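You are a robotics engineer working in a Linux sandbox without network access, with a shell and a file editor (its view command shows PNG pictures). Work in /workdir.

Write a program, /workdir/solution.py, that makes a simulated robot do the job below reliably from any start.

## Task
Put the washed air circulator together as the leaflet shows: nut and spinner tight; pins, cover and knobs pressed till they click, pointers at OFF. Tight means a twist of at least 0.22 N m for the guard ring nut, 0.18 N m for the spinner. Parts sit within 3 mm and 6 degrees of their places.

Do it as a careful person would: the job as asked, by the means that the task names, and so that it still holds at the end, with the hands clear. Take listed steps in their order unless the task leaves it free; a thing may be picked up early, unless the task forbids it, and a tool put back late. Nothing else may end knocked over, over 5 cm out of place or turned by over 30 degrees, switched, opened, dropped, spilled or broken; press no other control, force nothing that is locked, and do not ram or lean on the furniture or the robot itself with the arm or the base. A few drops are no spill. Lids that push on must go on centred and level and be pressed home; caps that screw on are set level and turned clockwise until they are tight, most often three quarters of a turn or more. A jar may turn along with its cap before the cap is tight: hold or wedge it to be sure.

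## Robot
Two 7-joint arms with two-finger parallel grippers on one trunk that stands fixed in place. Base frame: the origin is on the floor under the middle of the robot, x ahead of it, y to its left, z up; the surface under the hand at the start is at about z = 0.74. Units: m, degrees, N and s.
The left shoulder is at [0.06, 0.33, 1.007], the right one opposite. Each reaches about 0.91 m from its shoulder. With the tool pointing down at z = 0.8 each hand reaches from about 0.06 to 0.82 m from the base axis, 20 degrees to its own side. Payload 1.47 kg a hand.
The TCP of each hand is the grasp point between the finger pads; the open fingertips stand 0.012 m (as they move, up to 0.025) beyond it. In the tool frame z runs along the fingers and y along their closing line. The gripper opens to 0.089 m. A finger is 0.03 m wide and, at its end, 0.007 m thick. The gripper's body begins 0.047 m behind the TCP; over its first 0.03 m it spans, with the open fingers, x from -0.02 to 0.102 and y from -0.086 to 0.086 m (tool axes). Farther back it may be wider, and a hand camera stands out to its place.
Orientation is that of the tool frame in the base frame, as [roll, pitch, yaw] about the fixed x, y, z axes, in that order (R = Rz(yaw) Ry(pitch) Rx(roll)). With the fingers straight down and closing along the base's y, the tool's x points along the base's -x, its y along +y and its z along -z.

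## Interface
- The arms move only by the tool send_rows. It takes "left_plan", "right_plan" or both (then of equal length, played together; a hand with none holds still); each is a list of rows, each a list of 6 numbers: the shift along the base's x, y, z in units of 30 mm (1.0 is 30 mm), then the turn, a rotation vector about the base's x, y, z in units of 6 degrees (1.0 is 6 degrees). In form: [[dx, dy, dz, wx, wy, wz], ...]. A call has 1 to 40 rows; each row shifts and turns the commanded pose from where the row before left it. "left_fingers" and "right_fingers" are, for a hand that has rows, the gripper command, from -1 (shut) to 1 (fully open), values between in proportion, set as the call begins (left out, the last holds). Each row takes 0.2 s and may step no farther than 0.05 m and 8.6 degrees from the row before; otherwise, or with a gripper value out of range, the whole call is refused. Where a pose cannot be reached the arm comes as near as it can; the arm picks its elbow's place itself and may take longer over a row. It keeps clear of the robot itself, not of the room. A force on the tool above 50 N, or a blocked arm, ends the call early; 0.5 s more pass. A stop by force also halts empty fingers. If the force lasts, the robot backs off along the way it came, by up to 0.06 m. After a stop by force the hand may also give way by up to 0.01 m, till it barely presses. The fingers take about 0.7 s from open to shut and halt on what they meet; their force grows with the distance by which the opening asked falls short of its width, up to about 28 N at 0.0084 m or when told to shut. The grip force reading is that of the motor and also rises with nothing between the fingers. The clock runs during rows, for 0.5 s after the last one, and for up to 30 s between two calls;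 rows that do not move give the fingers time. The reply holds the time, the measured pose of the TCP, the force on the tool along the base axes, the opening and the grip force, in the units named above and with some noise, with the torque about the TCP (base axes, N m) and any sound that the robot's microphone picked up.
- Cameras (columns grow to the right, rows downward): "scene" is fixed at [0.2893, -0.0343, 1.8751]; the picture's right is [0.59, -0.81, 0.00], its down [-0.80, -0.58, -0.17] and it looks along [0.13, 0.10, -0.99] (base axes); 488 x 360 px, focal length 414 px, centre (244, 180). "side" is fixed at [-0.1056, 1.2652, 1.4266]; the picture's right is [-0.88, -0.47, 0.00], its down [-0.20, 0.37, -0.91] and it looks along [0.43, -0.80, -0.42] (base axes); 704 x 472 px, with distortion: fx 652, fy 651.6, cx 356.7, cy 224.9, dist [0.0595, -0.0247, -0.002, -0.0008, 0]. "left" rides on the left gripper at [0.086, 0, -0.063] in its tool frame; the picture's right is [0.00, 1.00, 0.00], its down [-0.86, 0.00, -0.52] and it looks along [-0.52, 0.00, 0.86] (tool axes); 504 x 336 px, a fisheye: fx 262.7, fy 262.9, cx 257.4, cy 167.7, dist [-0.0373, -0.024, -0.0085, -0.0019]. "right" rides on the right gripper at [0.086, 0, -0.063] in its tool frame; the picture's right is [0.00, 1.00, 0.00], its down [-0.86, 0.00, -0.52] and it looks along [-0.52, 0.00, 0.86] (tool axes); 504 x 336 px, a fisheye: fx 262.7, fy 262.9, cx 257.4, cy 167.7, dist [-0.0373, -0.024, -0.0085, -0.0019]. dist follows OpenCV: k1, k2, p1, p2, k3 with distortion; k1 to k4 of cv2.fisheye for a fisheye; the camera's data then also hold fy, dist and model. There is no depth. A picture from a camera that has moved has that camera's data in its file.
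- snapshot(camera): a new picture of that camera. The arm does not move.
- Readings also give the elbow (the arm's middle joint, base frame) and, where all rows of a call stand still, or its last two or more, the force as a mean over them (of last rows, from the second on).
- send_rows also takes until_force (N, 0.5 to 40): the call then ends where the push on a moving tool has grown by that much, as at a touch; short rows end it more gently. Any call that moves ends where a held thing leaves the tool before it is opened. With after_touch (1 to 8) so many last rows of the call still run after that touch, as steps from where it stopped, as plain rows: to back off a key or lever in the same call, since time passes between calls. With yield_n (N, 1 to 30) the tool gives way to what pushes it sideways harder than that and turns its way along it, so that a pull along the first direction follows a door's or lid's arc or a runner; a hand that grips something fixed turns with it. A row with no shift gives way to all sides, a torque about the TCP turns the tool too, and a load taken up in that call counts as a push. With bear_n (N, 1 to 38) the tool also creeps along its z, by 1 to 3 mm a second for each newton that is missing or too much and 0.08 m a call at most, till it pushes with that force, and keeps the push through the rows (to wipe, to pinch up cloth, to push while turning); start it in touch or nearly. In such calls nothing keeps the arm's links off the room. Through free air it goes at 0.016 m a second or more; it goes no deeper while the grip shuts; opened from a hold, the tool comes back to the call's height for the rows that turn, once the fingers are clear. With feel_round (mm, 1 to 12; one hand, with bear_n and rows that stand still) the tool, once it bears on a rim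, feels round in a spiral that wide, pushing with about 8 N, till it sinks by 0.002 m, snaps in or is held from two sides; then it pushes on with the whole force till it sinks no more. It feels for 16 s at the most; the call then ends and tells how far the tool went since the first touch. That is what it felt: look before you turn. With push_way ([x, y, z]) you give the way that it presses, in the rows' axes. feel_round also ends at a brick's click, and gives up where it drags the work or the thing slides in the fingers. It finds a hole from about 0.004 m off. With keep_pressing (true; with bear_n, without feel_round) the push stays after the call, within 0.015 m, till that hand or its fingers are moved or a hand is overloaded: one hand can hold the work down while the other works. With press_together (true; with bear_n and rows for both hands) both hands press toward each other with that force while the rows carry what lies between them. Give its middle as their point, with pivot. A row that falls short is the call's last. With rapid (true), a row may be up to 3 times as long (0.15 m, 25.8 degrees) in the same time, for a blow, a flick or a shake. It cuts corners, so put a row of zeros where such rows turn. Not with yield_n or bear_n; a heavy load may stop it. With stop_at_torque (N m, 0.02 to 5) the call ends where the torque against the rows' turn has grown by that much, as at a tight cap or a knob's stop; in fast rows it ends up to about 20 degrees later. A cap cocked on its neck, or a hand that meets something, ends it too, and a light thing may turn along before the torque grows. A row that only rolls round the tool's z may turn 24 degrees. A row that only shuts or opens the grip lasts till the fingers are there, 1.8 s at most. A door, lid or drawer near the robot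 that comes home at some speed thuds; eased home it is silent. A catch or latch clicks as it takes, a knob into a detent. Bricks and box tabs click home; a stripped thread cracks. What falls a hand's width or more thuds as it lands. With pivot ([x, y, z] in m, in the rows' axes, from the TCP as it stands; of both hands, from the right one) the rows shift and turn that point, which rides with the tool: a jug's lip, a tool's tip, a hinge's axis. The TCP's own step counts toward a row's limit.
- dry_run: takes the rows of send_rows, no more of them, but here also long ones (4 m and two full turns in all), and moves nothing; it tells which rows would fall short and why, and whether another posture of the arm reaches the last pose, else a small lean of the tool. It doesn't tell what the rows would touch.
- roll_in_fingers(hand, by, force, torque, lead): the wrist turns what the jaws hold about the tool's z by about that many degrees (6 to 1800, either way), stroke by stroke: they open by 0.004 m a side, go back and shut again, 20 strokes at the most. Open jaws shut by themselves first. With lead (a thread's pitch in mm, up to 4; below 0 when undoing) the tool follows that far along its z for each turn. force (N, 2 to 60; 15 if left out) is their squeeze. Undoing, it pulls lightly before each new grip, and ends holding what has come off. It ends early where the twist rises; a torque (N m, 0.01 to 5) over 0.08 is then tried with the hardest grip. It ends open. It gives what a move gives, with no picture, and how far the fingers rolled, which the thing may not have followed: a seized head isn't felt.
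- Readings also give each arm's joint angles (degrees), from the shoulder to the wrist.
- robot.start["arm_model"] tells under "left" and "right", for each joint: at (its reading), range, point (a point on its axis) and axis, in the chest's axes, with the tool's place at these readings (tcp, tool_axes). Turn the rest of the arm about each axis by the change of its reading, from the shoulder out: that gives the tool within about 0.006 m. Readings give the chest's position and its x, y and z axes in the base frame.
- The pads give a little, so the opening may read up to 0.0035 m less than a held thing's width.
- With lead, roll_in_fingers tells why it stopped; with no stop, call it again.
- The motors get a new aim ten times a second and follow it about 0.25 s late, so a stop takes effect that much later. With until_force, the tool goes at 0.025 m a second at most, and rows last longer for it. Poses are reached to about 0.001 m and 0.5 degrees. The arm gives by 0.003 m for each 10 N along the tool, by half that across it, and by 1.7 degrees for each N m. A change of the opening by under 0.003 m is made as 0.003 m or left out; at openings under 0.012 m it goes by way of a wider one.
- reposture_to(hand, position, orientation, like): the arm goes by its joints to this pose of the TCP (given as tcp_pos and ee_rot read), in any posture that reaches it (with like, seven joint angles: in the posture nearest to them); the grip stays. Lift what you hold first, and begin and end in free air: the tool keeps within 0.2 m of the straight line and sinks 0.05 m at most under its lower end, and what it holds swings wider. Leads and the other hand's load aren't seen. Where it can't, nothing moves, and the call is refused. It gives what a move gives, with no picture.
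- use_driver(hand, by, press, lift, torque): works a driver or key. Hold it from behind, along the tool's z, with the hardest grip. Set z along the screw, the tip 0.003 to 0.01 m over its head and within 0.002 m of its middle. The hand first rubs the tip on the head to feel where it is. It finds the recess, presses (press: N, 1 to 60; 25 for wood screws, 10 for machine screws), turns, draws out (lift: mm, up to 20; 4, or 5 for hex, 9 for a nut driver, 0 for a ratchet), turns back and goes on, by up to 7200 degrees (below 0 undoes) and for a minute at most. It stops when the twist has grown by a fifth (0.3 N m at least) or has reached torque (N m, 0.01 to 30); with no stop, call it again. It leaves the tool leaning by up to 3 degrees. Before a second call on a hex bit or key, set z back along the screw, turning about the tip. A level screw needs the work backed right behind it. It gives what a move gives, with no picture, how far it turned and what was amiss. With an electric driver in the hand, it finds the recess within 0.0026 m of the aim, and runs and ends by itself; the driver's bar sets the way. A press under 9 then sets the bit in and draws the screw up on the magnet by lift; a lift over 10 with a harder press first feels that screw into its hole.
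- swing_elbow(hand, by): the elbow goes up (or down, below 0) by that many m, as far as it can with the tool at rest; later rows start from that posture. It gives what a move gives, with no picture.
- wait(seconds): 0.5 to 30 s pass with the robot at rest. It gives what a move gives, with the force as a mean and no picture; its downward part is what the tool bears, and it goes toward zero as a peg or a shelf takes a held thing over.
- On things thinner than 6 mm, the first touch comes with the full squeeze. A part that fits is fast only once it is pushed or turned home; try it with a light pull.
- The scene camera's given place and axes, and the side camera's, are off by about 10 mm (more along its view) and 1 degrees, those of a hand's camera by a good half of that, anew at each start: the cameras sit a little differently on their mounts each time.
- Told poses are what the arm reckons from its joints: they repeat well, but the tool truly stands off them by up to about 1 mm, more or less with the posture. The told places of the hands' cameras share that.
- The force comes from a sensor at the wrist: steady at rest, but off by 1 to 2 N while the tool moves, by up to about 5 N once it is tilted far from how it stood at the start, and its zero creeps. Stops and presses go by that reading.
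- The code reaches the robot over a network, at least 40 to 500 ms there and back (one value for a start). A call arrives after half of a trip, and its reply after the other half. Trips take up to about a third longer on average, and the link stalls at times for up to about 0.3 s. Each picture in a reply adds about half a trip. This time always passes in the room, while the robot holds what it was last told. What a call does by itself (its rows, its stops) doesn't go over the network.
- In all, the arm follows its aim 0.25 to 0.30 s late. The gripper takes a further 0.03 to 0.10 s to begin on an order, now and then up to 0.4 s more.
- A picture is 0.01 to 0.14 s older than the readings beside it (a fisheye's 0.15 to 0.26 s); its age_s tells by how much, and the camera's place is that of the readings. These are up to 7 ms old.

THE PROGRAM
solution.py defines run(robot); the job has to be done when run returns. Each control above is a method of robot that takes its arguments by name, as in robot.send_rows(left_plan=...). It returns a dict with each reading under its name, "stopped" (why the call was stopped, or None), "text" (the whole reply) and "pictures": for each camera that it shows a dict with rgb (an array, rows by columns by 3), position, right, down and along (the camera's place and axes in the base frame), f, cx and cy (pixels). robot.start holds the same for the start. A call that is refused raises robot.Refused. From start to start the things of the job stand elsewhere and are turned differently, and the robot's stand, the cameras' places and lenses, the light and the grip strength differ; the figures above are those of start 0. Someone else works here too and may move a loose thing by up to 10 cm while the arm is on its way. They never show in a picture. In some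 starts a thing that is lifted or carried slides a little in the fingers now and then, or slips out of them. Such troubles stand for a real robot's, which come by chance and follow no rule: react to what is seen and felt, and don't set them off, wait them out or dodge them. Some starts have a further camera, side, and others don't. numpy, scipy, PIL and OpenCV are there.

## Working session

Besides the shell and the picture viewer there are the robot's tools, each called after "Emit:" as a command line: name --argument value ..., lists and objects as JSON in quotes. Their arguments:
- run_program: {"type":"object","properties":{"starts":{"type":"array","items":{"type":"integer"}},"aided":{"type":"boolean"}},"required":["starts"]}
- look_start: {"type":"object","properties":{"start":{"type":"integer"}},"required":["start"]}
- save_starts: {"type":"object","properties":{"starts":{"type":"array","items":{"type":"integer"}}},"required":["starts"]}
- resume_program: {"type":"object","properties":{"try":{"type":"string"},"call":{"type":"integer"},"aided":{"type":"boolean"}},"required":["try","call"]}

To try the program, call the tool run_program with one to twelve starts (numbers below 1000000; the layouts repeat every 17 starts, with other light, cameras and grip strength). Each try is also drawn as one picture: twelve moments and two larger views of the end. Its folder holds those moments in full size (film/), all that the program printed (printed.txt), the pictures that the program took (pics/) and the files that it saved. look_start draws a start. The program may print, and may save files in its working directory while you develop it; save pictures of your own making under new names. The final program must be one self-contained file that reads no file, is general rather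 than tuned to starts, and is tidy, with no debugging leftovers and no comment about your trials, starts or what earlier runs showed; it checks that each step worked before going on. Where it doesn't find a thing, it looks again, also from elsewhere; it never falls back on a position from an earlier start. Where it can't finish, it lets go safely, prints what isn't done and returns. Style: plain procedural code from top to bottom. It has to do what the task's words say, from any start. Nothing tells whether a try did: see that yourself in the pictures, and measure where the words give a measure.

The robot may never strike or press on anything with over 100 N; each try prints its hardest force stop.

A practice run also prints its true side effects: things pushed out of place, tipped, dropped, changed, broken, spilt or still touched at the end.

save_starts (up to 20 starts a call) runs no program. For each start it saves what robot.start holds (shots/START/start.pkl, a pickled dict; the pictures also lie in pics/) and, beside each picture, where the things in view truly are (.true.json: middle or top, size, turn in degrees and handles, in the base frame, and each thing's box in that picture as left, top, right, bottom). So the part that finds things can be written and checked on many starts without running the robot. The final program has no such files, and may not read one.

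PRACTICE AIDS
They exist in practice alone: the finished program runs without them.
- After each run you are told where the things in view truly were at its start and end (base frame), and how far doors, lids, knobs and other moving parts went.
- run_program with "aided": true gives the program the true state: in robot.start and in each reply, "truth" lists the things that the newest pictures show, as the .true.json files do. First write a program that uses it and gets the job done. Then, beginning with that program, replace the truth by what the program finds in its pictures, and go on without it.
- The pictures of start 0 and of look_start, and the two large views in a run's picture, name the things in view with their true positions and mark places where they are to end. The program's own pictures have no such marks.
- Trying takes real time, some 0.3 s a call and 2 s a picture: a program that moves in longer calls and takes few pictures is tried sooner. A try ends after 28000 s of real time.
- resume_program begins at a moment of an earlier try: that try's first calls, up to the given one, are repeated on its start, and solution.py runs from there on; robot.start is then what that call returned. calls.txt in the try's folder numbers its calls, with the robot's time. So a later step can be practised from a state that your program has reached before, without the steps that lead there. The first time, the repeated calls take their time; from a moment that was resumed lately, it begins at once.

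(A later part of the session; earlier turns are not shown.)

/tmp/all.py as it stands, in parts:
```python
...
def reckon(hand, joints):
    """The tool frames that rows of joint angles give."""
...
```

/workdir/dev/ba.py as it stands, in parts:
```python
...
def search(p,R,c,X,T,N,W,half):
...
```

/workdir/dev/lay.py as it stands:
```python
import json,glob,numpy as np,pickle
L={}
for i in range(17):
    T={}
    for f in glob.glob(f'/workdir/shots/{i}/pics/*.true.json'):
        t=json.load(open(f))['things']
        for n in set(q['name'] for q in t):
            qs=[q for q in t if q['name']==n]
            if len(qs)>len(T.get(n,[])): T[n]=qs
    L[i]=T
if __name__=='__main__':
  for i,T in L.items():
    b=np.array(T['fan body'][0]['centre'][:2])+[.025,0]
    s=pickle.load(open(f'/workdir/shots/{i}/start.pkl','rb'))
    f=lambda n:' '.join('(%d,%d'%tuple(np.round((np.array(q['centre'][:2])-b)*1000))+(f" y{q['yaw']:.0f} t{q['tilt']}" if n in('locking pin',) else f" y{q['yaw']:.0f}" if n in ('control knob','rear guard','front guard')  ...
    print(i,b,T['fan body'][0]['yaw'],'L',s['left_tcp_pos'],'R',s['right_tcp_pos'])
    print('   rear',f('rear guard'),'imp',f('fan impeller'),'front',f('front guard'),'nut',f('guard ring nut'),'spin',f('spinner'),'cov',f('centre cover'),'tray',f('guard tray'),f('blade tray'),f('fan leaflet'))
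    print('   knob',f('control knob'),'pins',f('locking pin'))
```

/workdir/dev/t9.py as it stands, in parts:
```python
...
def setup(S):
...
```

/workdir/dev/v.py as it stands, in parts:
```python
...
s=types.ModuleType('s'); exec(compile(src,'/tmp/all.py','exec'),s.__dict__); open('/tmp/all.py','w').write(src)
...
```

```bash
cd /workdir/dev && cat wild.py && python wild.py 025 2>&1 | cut -c1-210 | head -70
```

```text
import re,sys,glob
def short(l): return re.sub(r' +',' ',re.sub(r' F .* q3 ',' q3 ',l.strip().split(' ',1)[1]))[:75]
for d in sorted(glob.glob(f'/workdir/runs/{sys.argv[1]}_start*'),key=lambda d:int(d.split('start')[1])):
    last=0; was=False; step=''; prev={}
    for l in open(d+'/log.txt'):
        m=re.search(r'> (fit_\w+ .*|calibrate.*)',l)
        if m: step=m.group(1).split(' ',1)[1]
        m=re.search(r'#(\d+)',l)
        if not m: continue
        n=int(m.group(1)); q=re.search(r'\. \w+ (\w) .*q3 (-?\d+) q7 (-?\d+)',l)
        if 'REFUSED' in l: print(d.split('start')[1],l.strip()[:330])
        if q:
            h=q.group(1); wild=abs(int(q.group(2)))>25
            if wild and not was and 'stop_at' not in l: print(d.split('start')[1],'wild',step,'|',short(prev.get(h,'x x')),'|',short(l))
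            was=wild; prev[h]=l
        last=n
0 wild pin 1 | #659 . send r 2 (0.4546 -0.1582 0.8327 s54 l52) q3 2 q7 4 ey -0.348 | #661 . send r 8 (0.3923 -0.1526 0.8335 s41 l4) q3 -26 q7 154 ey -0.240
0 wild pin 3 | #1073 . send r 2 (0.5084 -0.1451 0.8310 s53 l57) q3 2 q7 6 ey -0.348 | #1075 . send r 10 (0.4052 -0.2152 0.8316 s30 l1) q3 -38 q7 151 ey -0.241
2 wild knob 2 | #194 . send l 1 (0.5141 0.0458 0.8474 s-106 l1) q3 4 q7 -73 ey 0.254 | #195 . repo l 0 (0.4786 0.0673 0.8481 s-43 l34) q3 49 q7 5 ey 0.333
2 wild pin 3 | #1036 . send r 2 (0.4360 -0.1938 0.8320 s-1 l57) q3 1 q7 8 ey -0.212 | #1038 . send r 6 (0.4585 -0.1989 0.8325 s5 l21) q3 -92 q7 -26 ey -0.203
2 wild pin 3 | #1182 . repo r 0 (0.4619 -0.2148 0.9665 s-0 l40) q3 0 q7 52 ey -0.354 | #1183 . send r 7 (0.4620 -0.2128 0.8372 s-0 l40) q3 39 q7 139 ey -0.310
4 wild pin 3 | #1232 . repo r 0 (0.4653 -0.2132 0.9671 s-1 l40) q3 2 q7 55 ey -0.351 | #1233 . send r 7 (0.4666 -0.2128 0.8361 s-1 l40) q3 33 q7 136 ey -0.314
5 wild pin 3 | #1658 . send r 8 (0.5135 -0.2542 1.0110 s0 l48) q3 2 q7 -108 ey -0.334 | #1660 . send r 24 (0.6929 0.0599 1.0101 s33 l48) q3 66 q7 -161 ey -0.195
7 wild pin 3 | #1050 . repo r 0 (0.4606 -0.2129 0.9671 s29 l32) q3 -1 q7 -30 ey -0.355 | #1051 . send r 7 (0.4598 -0.2122 0.8374 s29 l32) q3 -72 q7 -70 ey -0.378
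9 wild spinner | #587 . send l 17 {'stop_at_torque': 0.12} (0.7200 0.0903 0.9213 s-80 l8) q3 | #588 . send l 1 {'left_fingers': -0.05405405405405406} (0.7202 0.0908 0.920
12 wild pin 2 | #848 . repo r 0 (0.5142 -0.3068 0.9972 s15 l40) q3 -2 q7 -36 ey -0.338 | #849 . send r 8 (0.5149 -0.3099 0.8669 s15 l40) q3 -81 q7 -63 ey -0.431 sto
12 wild pin 3 | #1081 . send r 4 (0.7012 0.0384 1.0206 s38 l49) q3 -23 q7 157 ey -0.209 | #1082 . send r 4 (0.6999 0.0372 1.0258 s38 l49) q3 -27 q7 156 ey -0.210
14 wild spinner | #600 . send l 17 {'stop_at_torque': 0.12} (0.7200 0.0910 0.9218 s-80 l8) q3 | #601 . send l 1 {'left_fingers': -0.05405405405405406} (0.7191 0.0893 0.921
16 wild left | x | #1 . send r 5 (0.4988 -0.2322 1.1198 s-180 l-0) q3 -53 q7 -162 ey -0.356
```

```bash
cd /workdir/dev && cat clicks.py && python clicks.py 025 2>&1 | cut -c1-200 | grep -i pin | head -70
```

```text
import re,sys,glob
for d in sorted(glob.glob(f'/workdir/runs/{sys.argv[1]}_start*'),key=lambda d:int(d.split('start')[1])):
    out=[]; cur=''; prev=''; first=None
    for l in open(d+'/log.txt'):
        m=re.search(r'> (press|work_in \w+) (\w+ ?\d?)',l)
        if m: cur=m.group(1)[0]+':'+m.group(2).strip().replace(' ',''); first=None
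        m=re.search(r'\. send (\w) .*\(([-\d.]+) ([-\d.]+) ([-\d.]+) s(-?\d+) l(-?\d+)\) F \[([-\d.]+), ([-\d.]+), ([-\d.]+)\]',l)
        if m:
            x,y,z=map(float,m.group(2,3,4)); fz=float(m.group(9))
            if fz>1.5 and first is None: first=(x,y)
            if 'snap' in l or 'bear_n' in l:
                out.append('%s %s l%s %s%s d%.0f'%(cur,m.group(1),m.group(6),'>%.0f'%prev if 'snap' in l else 'NO','B' if 'bear_n' in l else '',1000*((x-first[0])**2+(y-first[1])**2)**.5 if first else -1))
            prev=fz
    print(d.split('/')[-1],' | '.join(out))
025_start0 p:knob1 r l0 >20 d0 | p:knob2 l l0 >26B d1 | p:pin1 r l2 >24 d1 | p:pin2 r l-0 >23 d1 | w:pin3 r l26 >15 d1 | p:cover l l0 >15 d0
025_start1 p:knob1 l l0 >23 d1 | p:knob2 r l1 >23 d1 | w:pin1 r l1 >14 d0 | p:pin2 l l18 NOB d6 | p:pin2 l l18 NOB d4 | p:pin2 l l18 NOB d5 | p:pin2 l l18 NOB d6 | p:pin2 l l18 NOB d6 | p:pin2 l l18 N
025_start2 p:knob1 l l2 >28B d1 | p:knob2 l l0 >23 d0 | p:pin1 l l2 >22 d1 | p:pin2 l l18 NOB d6 | p:pin2 l l18 >17 d0
025_start3 p:knob1 l l1 >23 d1 | p:knob2 l l1 >28B d1 | p:pin1 l l1 >22 d1 | w:pin2 l l33 >17 d1 | w:pin3 l l33 >18 d0 | p:cover l l18 >27B d1
025_start4 p:knob1 l l1 >24 d1 | p:knob2 l l0 >20 d0 | w:pin1 r l2 >19 d1 | p:pin2 l l18 NOB d7 | p:pin2 l l18 NOB d7 | p:pin2 l l17 >16 d3 | w:pin3 r l41 >13 d1 | p:cover l l1 >23 d0
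025_start5 p:knob1 l l0 >26B d1 | p:knob2 l l1 >27B d1 | w:pin1 r l9 >14 d1 | w:pin2 r l33 >16 d1
025_start7 p:knob1 l l0 >19 d1 | p:knob2 l l0 >19 d0 | w:pin1 r l1 >16 d1 | p:pin2 l l18 NOB d5 | p:pin2 l l17 >13 d1 | p:pin3 l l1 >20 d1 | p:cover l l1 >15 d1
025_start8 p:knob1 r l1 >26B d0 | p:knob2 r l1 >19 d1 | w:pin1 r l1 >16 d2 | p:pin2 r l-0 >18 d1 | p:pin3 l l1 NOB d4 | p:pin3 l l1 >14 d1 | p:cover l l0 >18 d0
025_start9 p:knob1 l l0 >27B d1 | p:knob2 l l1 >19 d0 | p:pin1 l l1 >21 d1 | w:pin2 l l33 >14 d1 | w:pin3 l l33 >17 d0 | p:cover l l25 >14 d0
025_start12 p:knob1 l l0 >20 d1 | p:knob2 r l1 >20 d1 | w:pin1 r l1 >12 d1 | p:pin2 l l26 >25 d0
025_start14 p:knob1 l l0 >16 d1 | p:knob2 l l1 >19 d0 | w:pin1 r l9 >17 d1 | p:pin2 l l34 >25 d1 | p:pin3 l l26 NOB d6 | p:pin3 l l26 NOB d5 | p:pin3 l l27 NOB d4 | p:pin3 l l26 NOB d5 | p:pin3 l l27 
025_start16 p:knob1 l l0 >24 d1 | p:knob2 l l0 >17 d43 | p:pin1 l l1 >21 d1 | w:pin2 l l33 >12 d1 | w:pin3 l l25 >11 d1 | p:cover l l16 >12 d0
```

```bash
cd /workdir && grep -n "> press pin 2" runs/025_start1/log.txt | head -3; L=$(grep -n "> press pin 2" runs/025_start1/log.txt | head -1 | cut -d: -f1); sed -n "$((L-42)),$((L+45))p" runs/025_start1/log.txt | cut -c1-190
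```

```text
1014:1356.7 #824   > press pin 2
1045:1393.8 #850   > press pin 2
1075:1427.5 #875   > press pin 2
1315.8 #792      . send r 2  (0.4562 -0.2174 0.7937 s15 l8) F [-0.5, 1.4, -0.4] Tz -0.03 o 0.0217 q3 1 q7 2 ey -0.310  
1317.0 #793      . send r 2  (0.4550 -0.2175 0.7893 s15 l8) F [-0.5, 1.2, -0.5] Tz -0.03 o 0.0217 q3 1 q7 2 ey -0.309  
1318.2 #794      . send r 2  (0.4560 -0.2179 0.7882 s15 l8) F [-0.7, 1.3, -0.4] Tz -0.03 o 0.0217 q3 1 q7 2 ey -0.309  
1319.4 #795      . send r 2  (0.4558 -0.2180 0.7872 s15 l8) F [-0.7, 1.1, -0.5] Tz -0.02 o 0.0217 q3 1 q7 2 ey -0.308  
1320.5 #796      . send r 1 {'right_fingers': -1.0} (0.4557 -0.2180 0.7872 s15 l8) F [-0.58, 1.18, -0.5] Tz -0.02 o 0.0136 q3 1 q7 2 ey -0.308  
1320.5 #796     > regard right
1320.5 #797      fit pin moved [-0.2 -0.2  0. ] share 0.65 err [-0.6 -0.1 -0.5] true [0.47, -0.214, 0.761] yaw -30.0/-90 tilt 0/0
1320.5 #797       in hand [ 8.5 -0.4 41.8] err [-0.6 -0.1 -0.5] true [0.47, -0.214, 0.761] yaw -30.0/-90 tilt 0/0
1322.8 #798     . send r 6  (0.4559 -0.2177 0.8174 s15 l8) F [-0.8, 1.2, -0.3] Tz -0.04 o 0.0136 q3 1 q7 2 ey -0.315  
1322.8 #798    > insert right 0.003 0.0015
1325.2 #799     . send r 7  (0.4549 -0.2177 0.9873 s15 l8) F [-0.6, 1.2, -0.6] Tz -0.03 o 0.0136 q3 1 q7 1 ey -0.340  
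1328.0 #800     . repo r 0  (0.6635 -0.0122 0.9865 s87 l8) F [-0.4, 0.9, -0.4] Tz -0.01 o 0.0136 q3 2 q7 -62 ey -0.229  
1329.4 #801     . send r 3  (0.6633 -0.0130 0.9382 s87 l8) F [-0.5, 1.0, -0.8] Tz -0.01 o 0.0136 q3 2 q7 -63 ey -0.231  
1329.4 #801     > regard right
1329.4 #802      fit pin moved [ 0.3 -0.  -1.5] share 0.85 err [-0.1 -0.8 -1. ] true [0.664, 0.002, 0.911] yaw 43.0/-17 tilt 0/0
1329.4 #802      fit pin moved [ 0.3 -0.   2.5] share 0.90 err [-0.  -0.8 -1. ] true [0.664, 0.002, 0.911] yaw 43.0/-17 tilt 0/0
1329.4 #802      fit pin moved [ 0.3 -0.   6.5] share 0.90 err [-0.  -0.8 -1. ] true [0.664, 0.002, 0.911] yaw 43.0/-17 tilt 0/0
1329.4 #802       in hand [ 8.2 -0.1 43.3] err [-0.  -0.8 -1. ] true [0.664, 0.002, 0.911] yaw 43.0/-17 tilt 0/0
1331.2 #803     . send r 3 {'until_force': 6} (0.6633 -0.0130 0.9288 s87 l8) F [-0.49, 0.73, -0.34] Tz -0.01 o 0.0136 q3 2 q7 -64 ey -0.231  
1332.4 #804     . send r 2  (0.6633 -0.0130 0.9290 s87 l8) F [-0.5, 0.7, -0.3] Tz -0.01 o 0.0136 q3 2 q7 -64 ey -0.231  
1333.6 #805     . send r 2  (0.6633 -0.0130 0.9290 s87 l8) F [-0.53, 0.68, -0.35] Tz -0.01 o 0.0136 q3 2 q7 -64 ey -0.231  
1334.7 #806     . send r 2  (0.6636 -0.0128 0.9267 s87 l8) F [-0.6, 0.7, -0.3] Tz -0.01 o 0.0136 q3 2 q7 -64 ey -0.231  
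1335.9 #807     . send r 2  (0.6631 -0.0121 0.9239 s87 l8) F [-0.9, 0.7, -0.4] Tz -0.02 o 0.0136 q3 2 q7 -64 ey -0.231  
1337.1 #808     . send r 2  (0.6638 -0.0129 0.9219 s87 l8) F [-0.9, 1.0, -0.4] Tz -0.02 o 0.0136 q3 2 q7 -64 ey -0.231  
1337.1 #808   > work_in right pin 2
1338.3 #809    . send r 2  (0.6638 -0.0129 0.9220 s87 l8) F [-0.8, 1.0, -0.4] Tz -0.02 o 0.0136 q3 2 q7 -64 ey -0.231  
1339.5 #810    . send r 2  (0.6638 -0.0129 0.9220 s87 l8) F [-0.9, 1.0, -0.4] Tz -0.02 o 0.0136 q3 2 q7 -64 ey -0.231  
1340.6 #811    . send r 2  (0.6636 -0.0130 0.9198 s87 l8) F [-0.6, 0.8, -0.2] Tz -0.01 o 0.0136 q3 2 q7 -64 ey -0.231  
1341.8 #812    . send r 2  (0.6650 -0.0128 0.9192 s87 l8) F [0.1, 0.7, 2.3] Tz -0.03 o 0.0136 q3 2 q7 -64 ey -0.231  
1343.0 #813    . send r 2  (0.6651 -0.0128 0.9192 s87 l9) F [-2.1, -0.5, 5.1] Tz 0.01 o 0.0136 q3 2 q7 -64 ey -0.231  
1344.2 #814    . send r 2  (0.6648 -0.0132 0.9187 s87 l9) F [-1.4, 0.3, 7.4] Tz -0.01 o 0.0136 q3 2 q7 -64 ey -0.232  
1345.4 #815    . send r 2  (0.6648 -0.0134 0.9182 s87 l9) F [-1.1, 0.2, 9.6] Tz 0.01 o 0.0136 q3 3 q7 -64 ey -0.233  
1346.5 #816    . send r 2  (0.6648 -0.0133 0.9179 s87 l9) F [-1.5, -0.9, 10.8] Tz 0.01 o 0.0136 q3 3 q7 -64 ey -0.233  
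1347.7 #817    . send r 2  (0.6646 -0.0134 0.9176 s87 l9) F [-1.3, -0.2, 12.0] Tz 0.0 o 0.0136 q3 3 q7 -64 ey -0.233  
1348.9 #818    . send r 2  (0.6647 -0.0136 0.9174 s87 l9) F [-2.7, -1.2, 15.2] Tz 0.02 o 0.0136 q3 3 q7 -64 ey -0.234  
1350.1 #819    . send r 2  (0.6645 -0.0137 0.9171 s87 l10) F [-1.8, -0.3, 17.2] Tz 0.0 o 0.0136 q3 3 q7 -64 ey -0.234  
1351.3 #820    . send r 2  (0.6644 -0.0137 0.9164 s87 l10) F [-1.2, 0.3, 18.4] Tz 0.0 o 0.0136 q3 3 q7 -64 ey -0.235  
1352.5 #821    . send r 2  (0.6644 -0.0137 0.9162 s87 l10) F [-2.0, 0.0, 19.8] Tz 0.01 o 0.0136 q3 3 q7 -64 ey -0.235  
1352.5 #821    > let_go right
1353.6 #822     . send r 2  (0.6649 -0.0131 0.9166 s87 l9) F [2.2, 2.2, 1.5] Tz -0.06 o 0.0136 q3 3 q7 -64 ey -0.232  
1354.8 #823     . send r 1 {'right_fingers': -0.5135135135135135} (0.6644 -0.0138 0.9156 s87 l9) F [0.05, 1.07, 0.01] Tz -0.01 o 0.0217 q3 3 q7 -64 ey -0.232  
1356.7 #824     . send r 6  (0.6646 -0.0142 0.9458 s87 l9) F [-0.4, 0.9, -0.5] Tz -0.02 o 0.0217 q3 3 q7 -63 ey -0.232  
1356.7 #824   > press pin 2
1357.9 #825    . send r 1  (0.6643 -0.0140 0.9551 s87 l9) F [-0.5, 0.9, -0.2] Tz -0.02 o 0.0217 q3 3 q7 -63 ey -0.233  
1360.8 #826    . repo r 0  (0.2999 -0.3303 0.9999 s0 l5) F [-0.7, 0.9, -0.4] Tz -0.01 o 0.0217 q3 0 q7 -0 ey -0.330  
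1362.0 #827    . send r 2  (0.3002 -0.3302 1.0001 s-0 l5) F [-0.6, 0.9, -0.2] Tz -0.01 o 0.0217 q3 -0 q7 0 ey -0.329  
1364.2 #828    . repo l 0  (0.6402 0.0141 0.9899 s-28 l20) F [0.1, -0.8, -0.8] Tz 0.03 o 0.0425 q3 -1 q7 0 ey 0.252  
1365.4 #829    . send l 2  (0.6403 0.0154 0.9713 s-29 l20) F [-0.3, -0.5, -0.1] Tz 0.04 o 0.0425 q3 -0 q7 -1 ey 0.253  
1366.7 #830    . send l 1 {'left_fingers': 1.0} (0.6408 0.0159 0.9712 s-29 l20) F [-0.08, -0.55, -0.29] Tz 0.03 o 0.0887 q3 -0 q7 -1 ey 0.253  
1366.7 #831    fit pin 2 moved [-0.6  0.3  0. ] share 0.97 err [-1.2 -0.2 -1.4] true [0.666, 0.002, 0.89] yaw 42.0/-18 tilt 2/1
1368.6 #832    . send l 1 {'left_fingers': -1.0} (0.6408 0.0159 0.9712 s-29 l20) F [-0.06, -0.55, -0.34] Tz 0.03 o 0.0 q3 -0 q7 -1 ey 0.253  
1369.7 #833    . send l 1  (0.6407 0.0161 0.9806 s-29 l20) F [-0.2, -0.5, -0.6] Tz 0.02 o 0.0 q3 -0 q7 -1 ey 0.254  
1371.0 #834    . repo l 0  (0.6713 -0.0019 0.9799 s-30 l16) F [0.0, -0.7, -0.5] Tz 0.01 o 0.0 q3 0 q7 -2 ey 0.233  
1372.4 #835    . send l 3  (0.6711 -0.0015 0.9493 s-30 l16) F [-0.3, -0.4, -0.3] Tz 0.02 o 0.0 q3 0 q7 -2 ey 0.232  
1374.0 #836    . send l 4 {'until_force': 6} (0.6710 -0.0027 0.9386 s-30 l16) F [0.0, -0.55, -0.58] Tz 0.01 o 0.0 q3 1 q7 -2 ey 0.231  
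1375.2 #837    . send l 2  (0.6709 -0.0027 0.9357 s-30 l16) F [0.0, -0.5, -0.5] Tz 0.02 o 0.0 q3 1 q7 -2 ey 0.231  
1376.4 #838    . send l 2  (0.6711 -0.0012 0.9327 s-30 l16) F [0.1, -0.6, -0.2] Tz 0.02 o 0.0 q3 1 q7 -2 ey 0.232  
1377.6 #839    . send l 2  (0.6717 -0.0021 0.9309 s-30 l16) F [0.3, 0.9, 2.0] Tz 0.01 o 0.0 q3 1 q7 -2 ey 0.231  
1378.8 #840    . send l 2  (0.6718 -0.0022 0.9309 s-30 l16) F [0.6, -0.1, 4.5] Tz 0.02 o 0.0 q3 1 q7 -2 ey 0.231  
1379.9 #841    . send l 2  (0.6718 -0.0021 0.9308 s-30 l16) F [-0.6, 0.5, 7.4] Tz 0.02 o 0.0 q3 1 q7 -2 ey 0.231  
1381.1 #842    . send l 2  (0.6722 -0.0025 0.9305 s-30 l16) F [-0.8, 0.6, 10.3] Tz 0.02 o 0.0 q3 1 q7 -2 ey 0.231  
1382.2 #843    . send l 2  (0.6727 -0.0027 0.9304 s-30 l17) F [-0.6, 0.3, 13.1] Tz 0.03 o 0.0 q3 1 q7 -2 ey 0.232  
1383.4 #844    . send l 2  (0.6732 -0.0028 0.9305 s-30 l17) F [-0.4, 0.0, 15.9] Tz 0.02 o 0.0 q3 1 q7 -2 ey 0.232  
1384.6 #845    . send l 2  (0.6734 -0.0028 0.9304 s-30 l17) F [0.3, -0.7, 18.8] Tz 0.03 o 0.0 q3 1 q7 -2 ey 0.232  
1385.8 #846    . send l 2  (0.6741 -0.0032 0.9300 s-30 l17) F [0.5, -0.9, 21.2] Tz 0.03 o 0.0 q3 1 q7 -3 ey 0.232  
1387.0 #847    . send l 2  (0.6746 -0.0037 0.9300 s-30 l17) F [-0.1, -0.6, 23.5] Tz 0.02 o 0.0 q3 1 q7 -3 ey 0.232  
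1388.2 #848    . send l 2  (0.6747 -0.0038 0.9298 s-30 l18) F [-0.6, 0.6, 25.6] Tz 0.01 o 0.0 q3 1 q7 -2 ey 0.231  
1392.4 #849    . send l 15 {'bear_n': 38, 'push_way': [0, 0, -1]} (0.6766 -0.0057 0.9302 s-30 l18) F [-4.36, 1.04, 36.06] Tz 0.02 o 0.0 q3 1 q7 -2 ey 0.231 stopped in row 15 (left hand): the
1393.8 #850    . send l 3  (0.6713 -0.0025 0.9502 s-30 l16) F [0.0, -0.6, -0.9] Tz 0.02 o 0.0 q3 1 q7 -1 ey 0.232  
1393.8 #850    ! press Setback('the pin did not click')
1393.8 #850   ! fit_pin Setback('the pin did not click')
1393.8 #850  > recover
1393.8 #850  > fit_pin pin 2
1393.8 #850   > press pin 2
1395.2 #851    . send l 2  (0.6708 -0.0022 0.9804 s-30 l16) F [-0.1, -0.7, -1.1] Tz 0.02 o 0.0 q3 1 q7 -1 ey 0.234  
1396.5 #852    . repo l 0  (0.6406 0.0154 0.9803 s-29 l20) F [0.2, -0.7, -0.5] Tz 0.02 o 0.0 q3 0 q7 -0 ey 0.254  
1397.7 #853    . send l 2  (0.6403 0.0149 0.9704 s-28 l20) F [0.0, -0.4, -0.6] Tz 0.03 o 0.0 q3 0 q7 1 ey 0.253  
1399.2 #854    . send l 1 {'left_fingers': 1.0} (0.6402 0.0147 0.9702 s-28 l20) F [-0.07, -0.45, -0.7] Tz 0.02 o 0.0887 q3 0 q7 1 ey 0.253  
1399.2 #855    fit pin 2 moved [ 0.2 -0.1 -0. ] share 0.97 err [-0.4 -0.5 -1.4] true [0.666, 0.002, 0.89] yaw 43.0/-18 tilt 3/1
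1401.2 #856    . send l 1 {'left_fingers': -1.0} (0.6402 0.0147 0.9702 s-28 l20) F [-0.05, -0.44, -0.73] Tz 0.02 o 0.0 q3 0 q7 1 ey 0.253  
1402.2 #857    . send l 1  (0.6402 0.0147 0.9793 s-28 l20) F [0.0, -0.4, -0.9] Tz 0.02 o 0.0 q3 0 q7 1 ey 0.254  
1403.5 #858    . repo l 0  (0.6719 -0.0020 0.9803 s-30 l16) F [-0.3, -0.7, -0.9] Tz 0.04 o 0.0 q3 1 q7 -2 ey 0.234  
1404.9 #859    . send l 3  (0.6716 -0.0025 0.9493 s-30 l16) F [0.0, -0.6, -0.5] Tz 0.02 o 0.0 q3 1 q7 -2 ey 0.233  
1406.5 #860    . send l 4 {'until_force': 6} (0.6716 -0.0024 0.9384 s-30 l16) F [0.05, -0.41, -0.61] Tz 0.01 o 0.0 q3 1 q7 -1 ey 0.232  
1407.7 #861    . send l 2  (0.6723 -0.0019 0.9351 s-30 l16) F [-0.1, -0.4, -0.6] Tz 0.01 o 0.0 q3 1 q7 -1 ey 0.231  
1408.9 #862    . send l 2  (0.6718 -0.0031 0.9318 s-30 l16) F [0.0, -0.4, -0.3] Tz 0.02 o 0.0 q3 1 q7 -1 ey 0.231  
1410.0 #863    . send l 2  (0.6725 -0.0023 0.9311 s-30 l16) F [-0.2, -0.6, 1.9] Tz 0.02 o 0.0 q3 1 q7 -1 ey 0.231  
1411.2 #864    . send l 2  (0.6725 -0.0022 0.9311 s-30 l16) F [-0.5, -0.4, 4.8] Tz 0.01 o 0.0 q3 1 q7 -1 ey 0.231  
```

```bash
cd /workdir && cat dev/e3.py; grep -n "REFUSED\|repo\|==" runs/027_start9/log.txt | tail -60 | cut -c1-260
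```

```text
def run(robot):
    link.update(robot=DevRobot(robot),hand='left'); note(robot.start); link['bench']=upright(0.72,0.09,TABLE)
    for h in HANDS: aim[h]=tool(h)
    def go(h,p):
        F=tool_frame(p); q0=reading(h,'joint angles'); q=posture(h,F)[1]
        Fs=reckon(h,np.linspace(q0,q,20))
        dlog('want',p,q.round(),'sink %.3f'%(min(Fs[0,2,3],Fs[-1,2,3])-Fs[:,2,3].min()))
        try: reposture(h,F); dlog('   got',reading(h,'joint angles').round())
        except robot.Refused: pass
    go('left',PARKED['left'])
    home=(0.45,-0.25,1.0,10,5)
    go('right',home); G=tips_at(np.array([0.57,-0.215,0.747+0.016]),15,16,0.014,-0.012)
    fingers('right',0.024); glide('right',raised(G,0.04)); glide('right',G,step=0.005,rest=2); dlog('open',fingers('right',0)); glide('right',raised(G,0.1),step=0.01)
    seqs=[[(0.4546,-0.1582,0.90,54,52),(0.4546,-0.1582,0.8327,54,52),(0.3923,-0.1526,0.8335,41,4),(0.3464,-0.1536,0.8334,32,-32)],
          [(0.4546,-0.1582,0.88,54,52),(0.3923,-0.1526,0.88,41,4),(0.3464,-0.1536,0.88,32,-32)],
          [(0.436,-0.194,0.90,-1,57),(0.436,-0.194,0.85,-1,57),(0.4585,-0.1989,0.85,5,21),(0.47,-0.2,0.85,8,0),(0.49,-0.2086,0.85,15,-33)],
          [(0.462,-0.214,1.0,0,40),(0.462,-0.214,0.84,0,40),(0.462,-0.214,1.01,0,40),(0.6627,0.1708,1.01,45,40)],
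          [(0.514,-0.307,1.0,15,40),(0.514,-0.307,0.84,15,40),(0.514,-0.307,0.93,15,40),(0.66,0.0,1.0,30,40)],
          [(0.5103,-0.2553,1.0106,0,56),(0.7113,0.2154,1.0093,44,56),(0.6,0.0,1.01,25,56),(0.7113,0.2154,1.0093,44,56)],
          [(0.5135,-0.2542,1.011,0,48),(0.6929,0.0599,1.0101,33,48),(0.7113,0.2154,1.0093,44,48)],
          [(0.30,-0.33,1.0,0,5),(0.24,-0.33,1.0,0,5),(0.22,-0.33,1.0,0,5),(0.7,0.0,1.0,30,30),(0.24,-0.33,1.0,0,5)]]
    for seq in seqs:
        dlog('-----'); go('right',home)
        for p in seq: go('right',p)
    dlog('open',reading('right','opening'))
2:   3.7 #1  . repo l 0  (0.3799 0.5000 1.0001 s25 l5) F [-0.1, -0.1, 0.1] Tz 0.01 o 0.0888 q3 -1 q7 -3 q5 0 q6 63 ey 0.293  
5:   7.6 #2  . repo r 0  (0.4496 -0.2496 1.0000 s10 l5) F [-0.3, 0.3, -0.1] Tz -0.01 o 0.0888 q3 2 q7 1 q5 0 q6 62 ey -0.337  
15:  19.7 #8  . repo r 0  (0.4498 -0.2496 1.0004 s10 l5) F [0.1, 0.0, -0.1] Tz 0.0 o 0.0136 q3 -0 q7 2 q5 -0 q6 62 ey -0.340  
18:  19.7 #8  REFUSED reposture_to [ 454.6 -158.2  900. ] [ -8.   8.   0. 151. -80. -45.  27.] from [ 12. -19.  -0. 132.  -0.  62.   2.] it found no way there; nothing moved
20:  19.7 #8  REFUSED reposture_to [ 454.6 -158.2  832.7] [ -6.  22.   0. 154. -64. -50.   6.] from [ 12. -19.  -0. 132.  -0.  62.   2.] it found no way there; nothing moved
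22:  21.1 #9  . repo r 0  (0.3923 -0.1524 0.8337 s41 l4) F [0.2, 0.0, -0.2] Tz 0.01 o 0.0136 q3 6 q7 -16 q5 3 q6 33 ey -0.319  
25:  22.8 #10  . repo r 0  (0.3462 -0.1531 0.8335 s32 l-32) F [0.5, 0.4, 0.1] Tz 0.03 o 0.0136 q3 1 q7 0 q5 -0 q6 75 ey -0.270  
29:  24.2 #11  . repo r 0  (0.4498 -0.2502 1.0006 s10 l5) F [0.1, 0.1, 0.1] Tz 0.0 o 0.0136 q3 0 q7 2 q5 -0 q6 62 ey -0.339  
32:  24.2 #11  REFUSED reposture_to [ 454.6 -158.2  880. ] [ -7.  11.   0. 153. -73. -46.  18.] from [ 12. -19.   0. 132.  -0.  62.   2.] it found no way there; nothing moved
34:  25.4 #12  . repo r 0  (0.3919 -0.1531 0.8802 s41 l4) F [0.6, -0.5, -0.3] Tz 0.0 o 0.0136 q3 1 q7 -15 q5 2 q6 42 ey -0.336  
37:  27.0 #13  . repo r 0  (0.3460 -0.1531 0.8801 s32 l-32) F [0.2, 0.4, 0.1] Tz 0.03 o 0.0136 q3 4 q7 0 q5 -0 q6 82 ey -0.284  
41:  29.1 #14  . repo r 0  (0.4503 -0.2494 0.9996 s10 l5) F [0.3, -0.3, -0.3] Tz 0.0 o 0.0136 q3 0 q7 2 q5 -0 q6 62 ey -0.339  
44:  29.1 #14  REFUSED reposture_to [ 436. -194.  900.] [ 50.   3.   0. 168.  56. -51.  -9.] from [ 12. -19.   0. 132.  -0.  62.   2.] it found no way there; nothing moved
46:  29.1 #14  REFUSED reposture_to [ 436. -194.  850.] [ 46.  18.   0. 168.  44. -61.   6.] from [ 12. -19.   0. 132.  -0.  62.   2.] it found no way there; nothing moved
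48:  31.9 #15  . repo r 0  (0.4590 -0.1994 0.8505 s5 l21) F [0.5, 0.3, 0.2] Tz -0.02 o 0.0136 q3 4 q7 30 q5 -19 q6 12 ey -0.323  
51:  33.3 #16  . repo r 0  (0.4707 -0.1999 0.8502 s8 l0) F [0.7, 0.2, -0.1] Tz -0.01 o 0.0136 q3 1 q7 9 q5 0 q6 42 ey -0.310  
54:  35.0 #17  . repo r 0  (0.4898 -0.2088 0.8502 s15 l-33) F [0.4, -0.5, -0.1] Tz -0.03 o 0.0136 q3 1 q7 1 q5 0 q6 88 ey -0.279  
58:  37.6 #18  . repo r 0  (0.4503 -0.2494 0.9994 s10 l5) F [0.3, 0.1, 0.1] Tz 0.0 o 0.0136 q3 -1 q7 2 q5 -0 q6 62 ey -0.340  
61:  39.5 #19  . repo r 0  (0.4622 -0.2136 1.0001 s0 l40) F [0.0, -0.4, 0.3] Tz 0.05 o 0.0136 q3 1 q7 43 q5 -31 q6 20 ey -0.361  
64:  39.5 #19  REFUSED reposture_to [ 462. -214.  840.] [ 37.   4.   0. 161.  51. -30. -18.] from [ 16. -33.   1. 157. -31.  20.  43.] it found no way there; nothing moved
66:  40.4 #20  . repo r 0  (0.4621 -0.2139 1.0098 s0 l40) F [-0.1, 0.0, 0.1] Tz 0.01 o 0.0136 q3 1 q7 42 q5 -30 q6 22 ey -0.365  
69:  43.6 #21  . repo r 0  (0.6633 0.1693 1.0101 s45 l40) F [0.4, 0.0, 0.0] Tz 0.05 o 0.0136 q3 -0 q7 -12 q5 8 q6 29 ey -0.190  
73:  46.4 #22  . repo r 0  (0.4507 -0.2499 1.0001 s10 l5) F [0.5, 0.2, 0.0] Tz -0.01 o 0.0136 q3 0 q7 2 q5 -0 q6 62 ey -0.339  
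76:  48.2 #23  . repo r 0  (0.5140 -0.3062 0.9995 s15 l40) F [0.1, 0.0, 0.2] Tz 0.02 o 0.0136 q3 -1 q7 -36 q5 28 q6 15 ey -0.337  
79:  48.2 #23  REFUSED reposture_to [ 514. -307.  840.] [-12.   7.   0. 157. -39. -27.  15.] from [  4. -25.  -1. 152.  28.  15. -36.] it found no way there; nothing moved
81:  49.9 #24  . repo r 0  (0.5144 -0.3068 0.9299 s15 l40) F [0.2, -0.1, -0.1] Tz 0.03 o 0.0136 q3 -2 q7 -66 q5 62 q6 4 ey -0.336  
84:  51.9 #25  . repo r 0  (0.6611 0.0008 0.9999 s30 l40) F [0.2, -0.5, 0.4] Tz 0.06 o 0.0136 q3 0 q7 -4 q5 3 q6 16 ey -0.261  
88:  53.6 #26  . repo r 0  (0.4504 -0.2501 1.0005 s10 l5) F [0.5, 0.0, 0.1] Tz -0.01 o 0.0136 q3 -0 q7 2 q5 -0 q6 62 ey -0.340  
91:  53.6 #26  REFUSED reposture_to [ 510.3 -255.3 1010.6] [ 32. -17.   0. 153.  75. -27. -54.] from [ 12. -19.  -0. 132.  -0.  62.   2.] it found no way there; nothing moved
93:  56.6 #27  . repo r 0  (0.7113 0.2144 1.0090 s44 l56) F [0.0, -0.3, 0.2] Tz 0.07 o 0.0136 q3 1 q7 -16 q5 13 q6 10 ey -0.165  
96:  59.5 #28  . repo r 0  (0.5999 0.0001 1.0103 s25 l56) F [0.0, -0.2, 0.7] Tz 0.06 o 0.0136 q3 -30 q7 -20 q5 33 q6 -14 ey -0.243  
99:  61.5 #29  . repo r 0  (0.7111 0.2159 1.0084 s44 l56) F [-0.4, -0.2, -0.2] Tz 0.02 o 0.0136 q3 -1 q7 -18 q5 17 q6 11 ey -0.160  
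103:  63.8 #30  . repo r 0  (0.4495 -0.2498 1.0000 s10 l5) F [0.2, 0.0, 0.4] Tz 0.0 o 0.0136 q3 0 q7 2 q5 -0 q6 62 ey -0.339  
106:  65.9 #31  . repo r 0  (0.5132 -0.2538 1.0110 s0 l48) F [0.0, 0.3, 0.2] Tz -0.01 o 0.0136 q3 1 q7 48 q5 -45 q6 5 ey -0.334  
109:  68.7 #32  . repo r 0  (0.6937 0.0588 1.0098 s33 l48) F [0.0, -0.1, 0.6] Tz 0.05 o 0.0136 q3 0 q7 -6 q5 5 q6 8 ey -0.235  
112:  70.3 #33  . repo r 0  (0.7113 0.2144 1.0094 s44 l48) F [-0.4, -0.3, -0.1] Tz 0.01 o 0.0136 q3 1 q7 -9 q5 6 q6 26 ey -0.163  
116:  73.4 #34  . repo r 0  (0.4498 -0.2497 1.0001 s10 l5) F [0.2, 0.1, 0.1] Tz -0.01 o 0.0136 q3 -0 q7 2 q5 -0 q6 62 ey -0.339  
119:  74.9 #35  . repo r 0  (0.2998 -0.3304 1.0000 s-0 l5) F [0.5, -0.2, 0.1] Tz 0.0 o 0.0136 q3 0 q7 0 q5 -0 q6 76 ey -0.330  
122:  76.1 #36  . repo r 0  (0.2403 -0.3300 1.0001 s-0 l5) F [0.4, -0.1, 0.3] Tz 0.0 o 0.0132 q3 0 q7 0 q5 0 q6 86 ey -0.330  
125:  77.0 #37  . repo r 0  (0.2201 -0.3297 0.9999 s0 l5) F [0.1, 0.1, 0.1] Tz 0.0 o 0.0132 q3 0 q7 0 q5 0 q6 90 ey -0.330  
128:  79.8 #38  . repo r 0  (0.7001 -0.0001 0.9989 s30 l30) F [0.2, 0.2, -0.2] Tz 0.0 o 0.0132 q3 2 q7 -4 q5 1 q6 37 ey -0.248  
131:  82.5 #39  . repo r 0  (0.2401 -0.3302 1.0002 s0 l5) F [0.3, 0.2, -0.2] Tz -0.01 o 0.0132 q3 -0 q7 0 q5 -0 q6 86 ey -0.331  
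```

```bash
cd /workdir/dev && cat t9.py v.py | head -60; cat > t37.py <<'EOF'
from t9 import *
import re
setup(9)
L=open('/workdir/runs/027_start9/log.txt').read().split('\n')
q=None
def nums(t): return np.array([float(x) for x in re.findall(r'-?\d+\.?\d*',t)])
for i,l in enumerate(L):
    if 'want' in l and i>10:
        like=nums(re.search(r'\[.*\]',l).group(0)); ref='REFUSED' in L[i+1]
        if q is not None:
            F=s.reckon('right',np.linspace(q,like,41))
            R=Rotation.from_matrix(F[:,:3,:3]); 
            sl=Rotation.from_rotvec(np.linspace(0,1,41)[:,None]*(R[-1]*R[0].inv()).as_rotvec())*R[0]
            dev=np.degrees((R*sl.inv()).magnitude()).max()
            g=F[:,2,:3]; gs=sl.as_matrix()[:,2,:]
            tilt=np.degrees(np.arccos(np.clip((g*gs).sum(1),-1,1))).max()
            a=lambda u,v:np.degrees(np.arccos(np.clip(u@v,-1,1)))
            exc=(a(g,g[0])+a(g,g[-1])-a(g[0],g[-1])).max()
            print('REF' if ref else 'ok ','dev %.0f tilt %.0f excess %.0f'%(dev,tilt,exc),'sink %.3f'%(F[[0,-1],2,3].min()-F[:,2,3].min()),'dq',(like-q).round(),like[3:6])
        if not ref: q=nums(re.search(r'\[.*\]',L[i+2]).group(0))
EOF
python t37.py
```

```text
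from v import *
from lay import L
def setup(S):
    s.link['robot']=types.SimpleNamespace(start=pickle.load(open(f'/workdir/shots/{S}/start.pkl','rb'))); s.note(s.link['robot'].start); s.where.clear(); s.fixed.clear()
    T=[t for ts in L[S].values() for t in ts]; cnt={}
    for k,F,t in truth_frames(T):
        if k=='tray': n='tray %d'%(t['name']=='guard tray')
        elif k in('knob','pin'): cnt[k]=cnt.get(k,0)+1; n=f'{k} {cnt[k]}'
        else: n=k
        s.where[n]=F
    s.link['bench']=s.where['body']
    for i,a in enumerate(s.SOCKETS): s.where[f'socket {i}']=s.where['tray 1']@s.upright(*a,0.004)
def pp(F): return '(%.3f %.3f %.3f s%.0f l%.0f)'%tuple(s.tool_pose(F))
if __name__=='__main__':
  for S in map(int,sys.argv[1:]):
    setup(S); print('layout',S)
    for n,seats in (('knob 1',s.upright(*s.STEMS[0],0.028)[None]),('knob 2',s.upright(*s.STEMS[1],0.028)[None]),('rear guard',s.upright(z=0.1)[None]),('nut',s.all_round(s.upright(z=.11))),('impeller',s.all_round(s.upright(z=.124))),('spinner',s.all_round(s.upright(z=.157))),('front guard',s.upright(z=.136)[None]),('cover',s.all_round(s.upright(z=.184)))):
        t=time.time(); k=s.kind(n); r=s.choose(n,s.upright_grips(k),s.where['body']@seats,s.GRIPS[k][1])
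        if len(r)<2: print('  ',n,'NONE'); continue
        c,h,g,seat=r; A,B=s.where[n]@g,seat@g
        print('  ',n.ljust(12),'%.2f'%c,h.ljust(5),pp(A),pp(B),'strain %.2f %.2f'%(s.strain(h,A),s.strain(h,B)),'crowd',s.crowding(np.array([A,B]),s.GRIPS[k][1],[n]),'%.1fs'%(time.time()-t)); s.where[n]=seat
import sys,pickle,glob,types,time,json,os
import numpy as np,cv2
src=''.join(open(f).read() for f in sorted(glob.glob('/workdir/src/[a-z]_*.py')))
s=types.ModuleType('s'); exec(compile(src,'/tmp/all.py','exec'),s.__dict__); open('/tmp/all.py','w').write(src)
np.set_printoptions(precision=2,suppress=True,linewidth=200)
def load(d):
    P=pickle.load(open(d+'/snaps.pkl','rb')); S=int(d.rstrip('/').split('start')[-1])
    st=pickle.load(open(f'/workdir/shots/{S%17}/start.pkl','rb')); s.link['robot']=types.SimpleNamespace(start=st)
    V={}
    for n,p in P.items():
        h=p.get('hand','right'); s.note(p['read']); V[n]=s.view_of(h,p); V[n]['raw']=p['rgb']
    for h in s.HANDS: s.mount[h]=np.zeros(6)
    s.where.clear()
    return V
def overlay(v,name,frame,size=420,window=2,pad=8):
    pts,pix,ac,n=s.match(v,name,frame,window)
    tc=s.inverse(s.eye(v))@frame
    allp=s.edges(s.kind(name),s.inverse(tc)[:3,3])[0]; allp=allp[s.in_sight(v,s.apply(frame,allp))]
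    if len(allp)<2: return np.zeros((size,size,3),np.uint8)
    U=s.project(v,s.apply(tc,allp)); u=s.project(v,s.apply(tc,pts))
    lo,hi=U.min(0)-pad,U.max(0)+pad; k=min(size/(hi-lo).max(),9); lo=(lo+hi)/2-size/k/2
    im=cv2.warpAffine(v['rgb'],np.array([[k,0,-lo[0]*k],[0,k,-lo[1]*k]]),(size,size),flags=cv2.INTER_CUBIC)
    im=np.clip(im*min(2.0,235/max(np.percentile(im,99),1)),0,255).astype(np.uint8)
    for a in U: cv2.circle(im,tuple(np.round((a-lo)*k).astype(int)),1,(255,0,255),-1)
    for a,b in zip(u,pix): cv2.circle(im,tuple(np.round((a-lo)*k).astype(int)),1,(255,0,0) if np.linalg.norm(a-b)>0.8 else (0,255,0),-1)
    return np.ascontiguousarray(im[::-1,::-1])
def label(im,t): cv2.putText(im,str(t),(4,im.shape[0]-6),0,0.5,(255,255,0),1); return im
def sheet(ims,f='/tmp/a.png',w=4):
    ims=list(ims)
    while len(ims)%w: ims.append(np.zeros_like(ims[0]))
    cv2.imwrite(f,np.vstack([np.hstack(ims[i:i+w]) for i in range(0,len(ims),w)])[...,::-1])
def xyw(F): return np.r_[F[:3,3]*1000,s.heading(F[:3,0])]
from scipy.spatial.transform import Rotation
NAMES={'fan body':'body','rear guard':'rear guard','fan impeller':'impeller','front guard':'front guard','guard ring nut':'nut','spinner':'spinner','centre cover':'cover','locking pin':'pin','control knob':'knob','guard tray':'tray','blade tray':'tray'}
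def truth_frames(T):
    out=[]
    for t in T:
        k=NAMES.get(t['name'])
        if not k: continue
REF dev 27 tilt 24 excess 14 sink 0.001 dq [ -20.   27.    0.   19.  -80. -107.   25.] [151. -80. -45.]
REF dev 22 tilt 22 excess 10 sink 0.005 dq [ -18.   41.    0.   22.  -64. -112.    4.] [154. -64. -50.]
ok  dev 0 tilt 0 excess 0 sink 0.000 dq [ 16.  12.   0.  18.   2. -29. -17.] [150.   2.  33.]
ok  dev 2 tilt 2 excess 0 sink 0.008 dq [ 10.  19.  -6. -25.  -3.  42.  16.] [125.  -0.  75.]
ok  dev 1 tilt 1 excess 0 sink 0.000 dq [-20. -31.  -1.   7.  -1. -13.   3.] [132.  -1.  62.]
REF dev 25 tilt 23 excess 11 sink 0.002 dq [ -19.   30.    0.   21.  -73. -108.   16.] [153. -73. -46.]
ok  dev 0 tilt 0 excess 0 sink 0.000 dq [ 16.   6.   0.  15.   2. -20. -17.] [147.   2.  42.]
ok  dev 2 tilt 2 excess 0 sink 0.007 dq [  6.  21.  -1. -25.  -2.  40.  15.] [122.  -0.  82.]
ok  dev 1 tilt 1 excess 0 sink 0.000 dq [-17. -27.  -4.  10.  -1. -20.   3.] [132.  -1.  62.]
REF dev 18 tilt 16 excess 8 sink 0.012 dq [  38.   22.    0.   36.   56. -113.  -11.] [168.  56. -51.]
REF dev 14 tilt 14 excess 5 sink 0.017 dq [  34.   37.    0.   36.   44. -123.    4.] [168.  44. -61.]
ok  dev 4 tilt 4 excess 2 sink 0.000 dq [  6.  12.   0.  23. -19. -49.  28.] [155. -19.  13.]
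ok  dev 2 tilt 2 excess 0 sink 0.002 dq [  5.  10.  -4. -20.  20.  30. -21.] [135.   1.  42.]
ok  dev 1 tilt 1 excess 0 sink 0.002 dq [ -1.  27.  -1. -40.   0.  46.  -9.] [95.  0. 88.]
ok  dev 0 tilt 0 excess 0 sink 0.000 dq [ -4. -49.  -1.  37.  -1. -26.   2.] [132.  -1.  62.]
ok  dev 7 tilt 5 excess 2 sink 0.003 dq [  5. -14.   1.  25. -33. -42.  43.] [157. -33.  20.]
REF dev 16 tilt 14 excess 26 sink 0.000 dq [ 21.  37.  -1.   4.  82. -50. -61.] [161.  51. -30.]
ok  dev 0 tilt 0 excess 0 sink 0.000 dq [ 2. -1. -1. -1.  1.  2. -1.] [156. -30.  22.]
ok  dev 2 tilt 2 excess 3 sink 0.000 dq [ 22.  72.  -1. -82.  38.   7. -54.] [74.  8. 29.]
ok  dev 1 tilt 1 excess 0 sink 0.000 dq [-28. -57.   0.  58.  -9.  33.  15.] [132.  -1.  62.]
ok  dev 7 tilt 5 excess 2 sink 0.005 dq [ -9.  -6.   0.  20.  28. -47. -38.] [152.  28.  15.]
REF dev 12 tilt 10 excess 19 sink 0.000 dq [-16.  32.   1.   5. -67. -42.  51.] [157. -39. -27.]
ok  dev 2 tilt 1 excess 2 sink 0.000 dq [  5.  11.   1.   1.  34. -11. -30.] [153.  62.   4.]
ok  dev 3 tilt 2 excess 3 sink 0.000 dq [ 18.  32.   2. -47. -60.  12.  63.] [106.   2.  16.]
ok  dev 1 tilt 1 excess 0 sink 0.000 dq [-18. -37.   0.  26.  -4.  46.   7.] [132.  -1.  62.]
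REF dev 24 tilt 18 excess 9 sink 0.001 dq [ 20.   2.   0.  21.  75. -89. -56.] [153.  75. -27.]
ok  dev 3 tilt 1 excess 0 sink 0.000 dq [ 29.  69.   0. -68.  16. -51. -20.] [64. 16. 11.]
ok  dev 1 tilt 1 excess 0 sink 0.000 dq [ -6. -41.  -1.  64. -12. -24.  22.] [128.   1. -14.]
ok  dev 4 tilt 3 excess 5 sink 0.000 dq [-26.  38.  30. -62. -17.  25.   2.] [64. 16. 11.]
ok  dev 3 tilt 0 excess 1 sink 0.000 dq [-30. -69.   1.  68. -18.  51.  21.] [132.  -1.  62.]
ok  dev 11 tilt 8 excess 3 sink 0.002 dq [ -7.  -6.   0.  22. -45. -57.  46.] [154. -45.   5.]
ok  dev 1 tilt 1 excess 1 sink 0.000 dq [ 28.  52.  -1. -58.  50.   4. -54.] [96.  5.  9.]
ok  dev 0 tilt 0 excess 0 sink 0.000 dq [  8.  26.   0. -42.   2.  18.  -3.] [54.  7. 26.]
ok  dev 2 tilt 2 excess 0 sink 0.000 dq [-28. -72.  -1.  78.  -7.  36.  12.] [132.  -1.  62.]
ok  dev 0 tilt 0 excess 0 sink 0.000 dq [-12. -35.   0.  22.   0.  13.  -2.] [154.  -0.  75.]
ok  dev 0 tilt 0 excess 0 sink 0.000 dq [ -0. -16.   0.   5.   0.  10.  -0.] [159.   0.  86.]
ok  dev 0 tilt 0 excess 0 sink 0.000 dq [-0. -6.  0.  1.  0.  4. -0.] [160.   0.  90.]
ok  dev 1 tilt 1 excess 0 sink 0.000 dq [ 27. 104.   0. -75.   1. -53.  -3.] [85.  1. 37.]
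ok  dev 2 tilt 2 excess 0 sink 0.000 dq [-26. -98.  -2.  74.  -1.  49.   4.] [159.   0.  86.]
```

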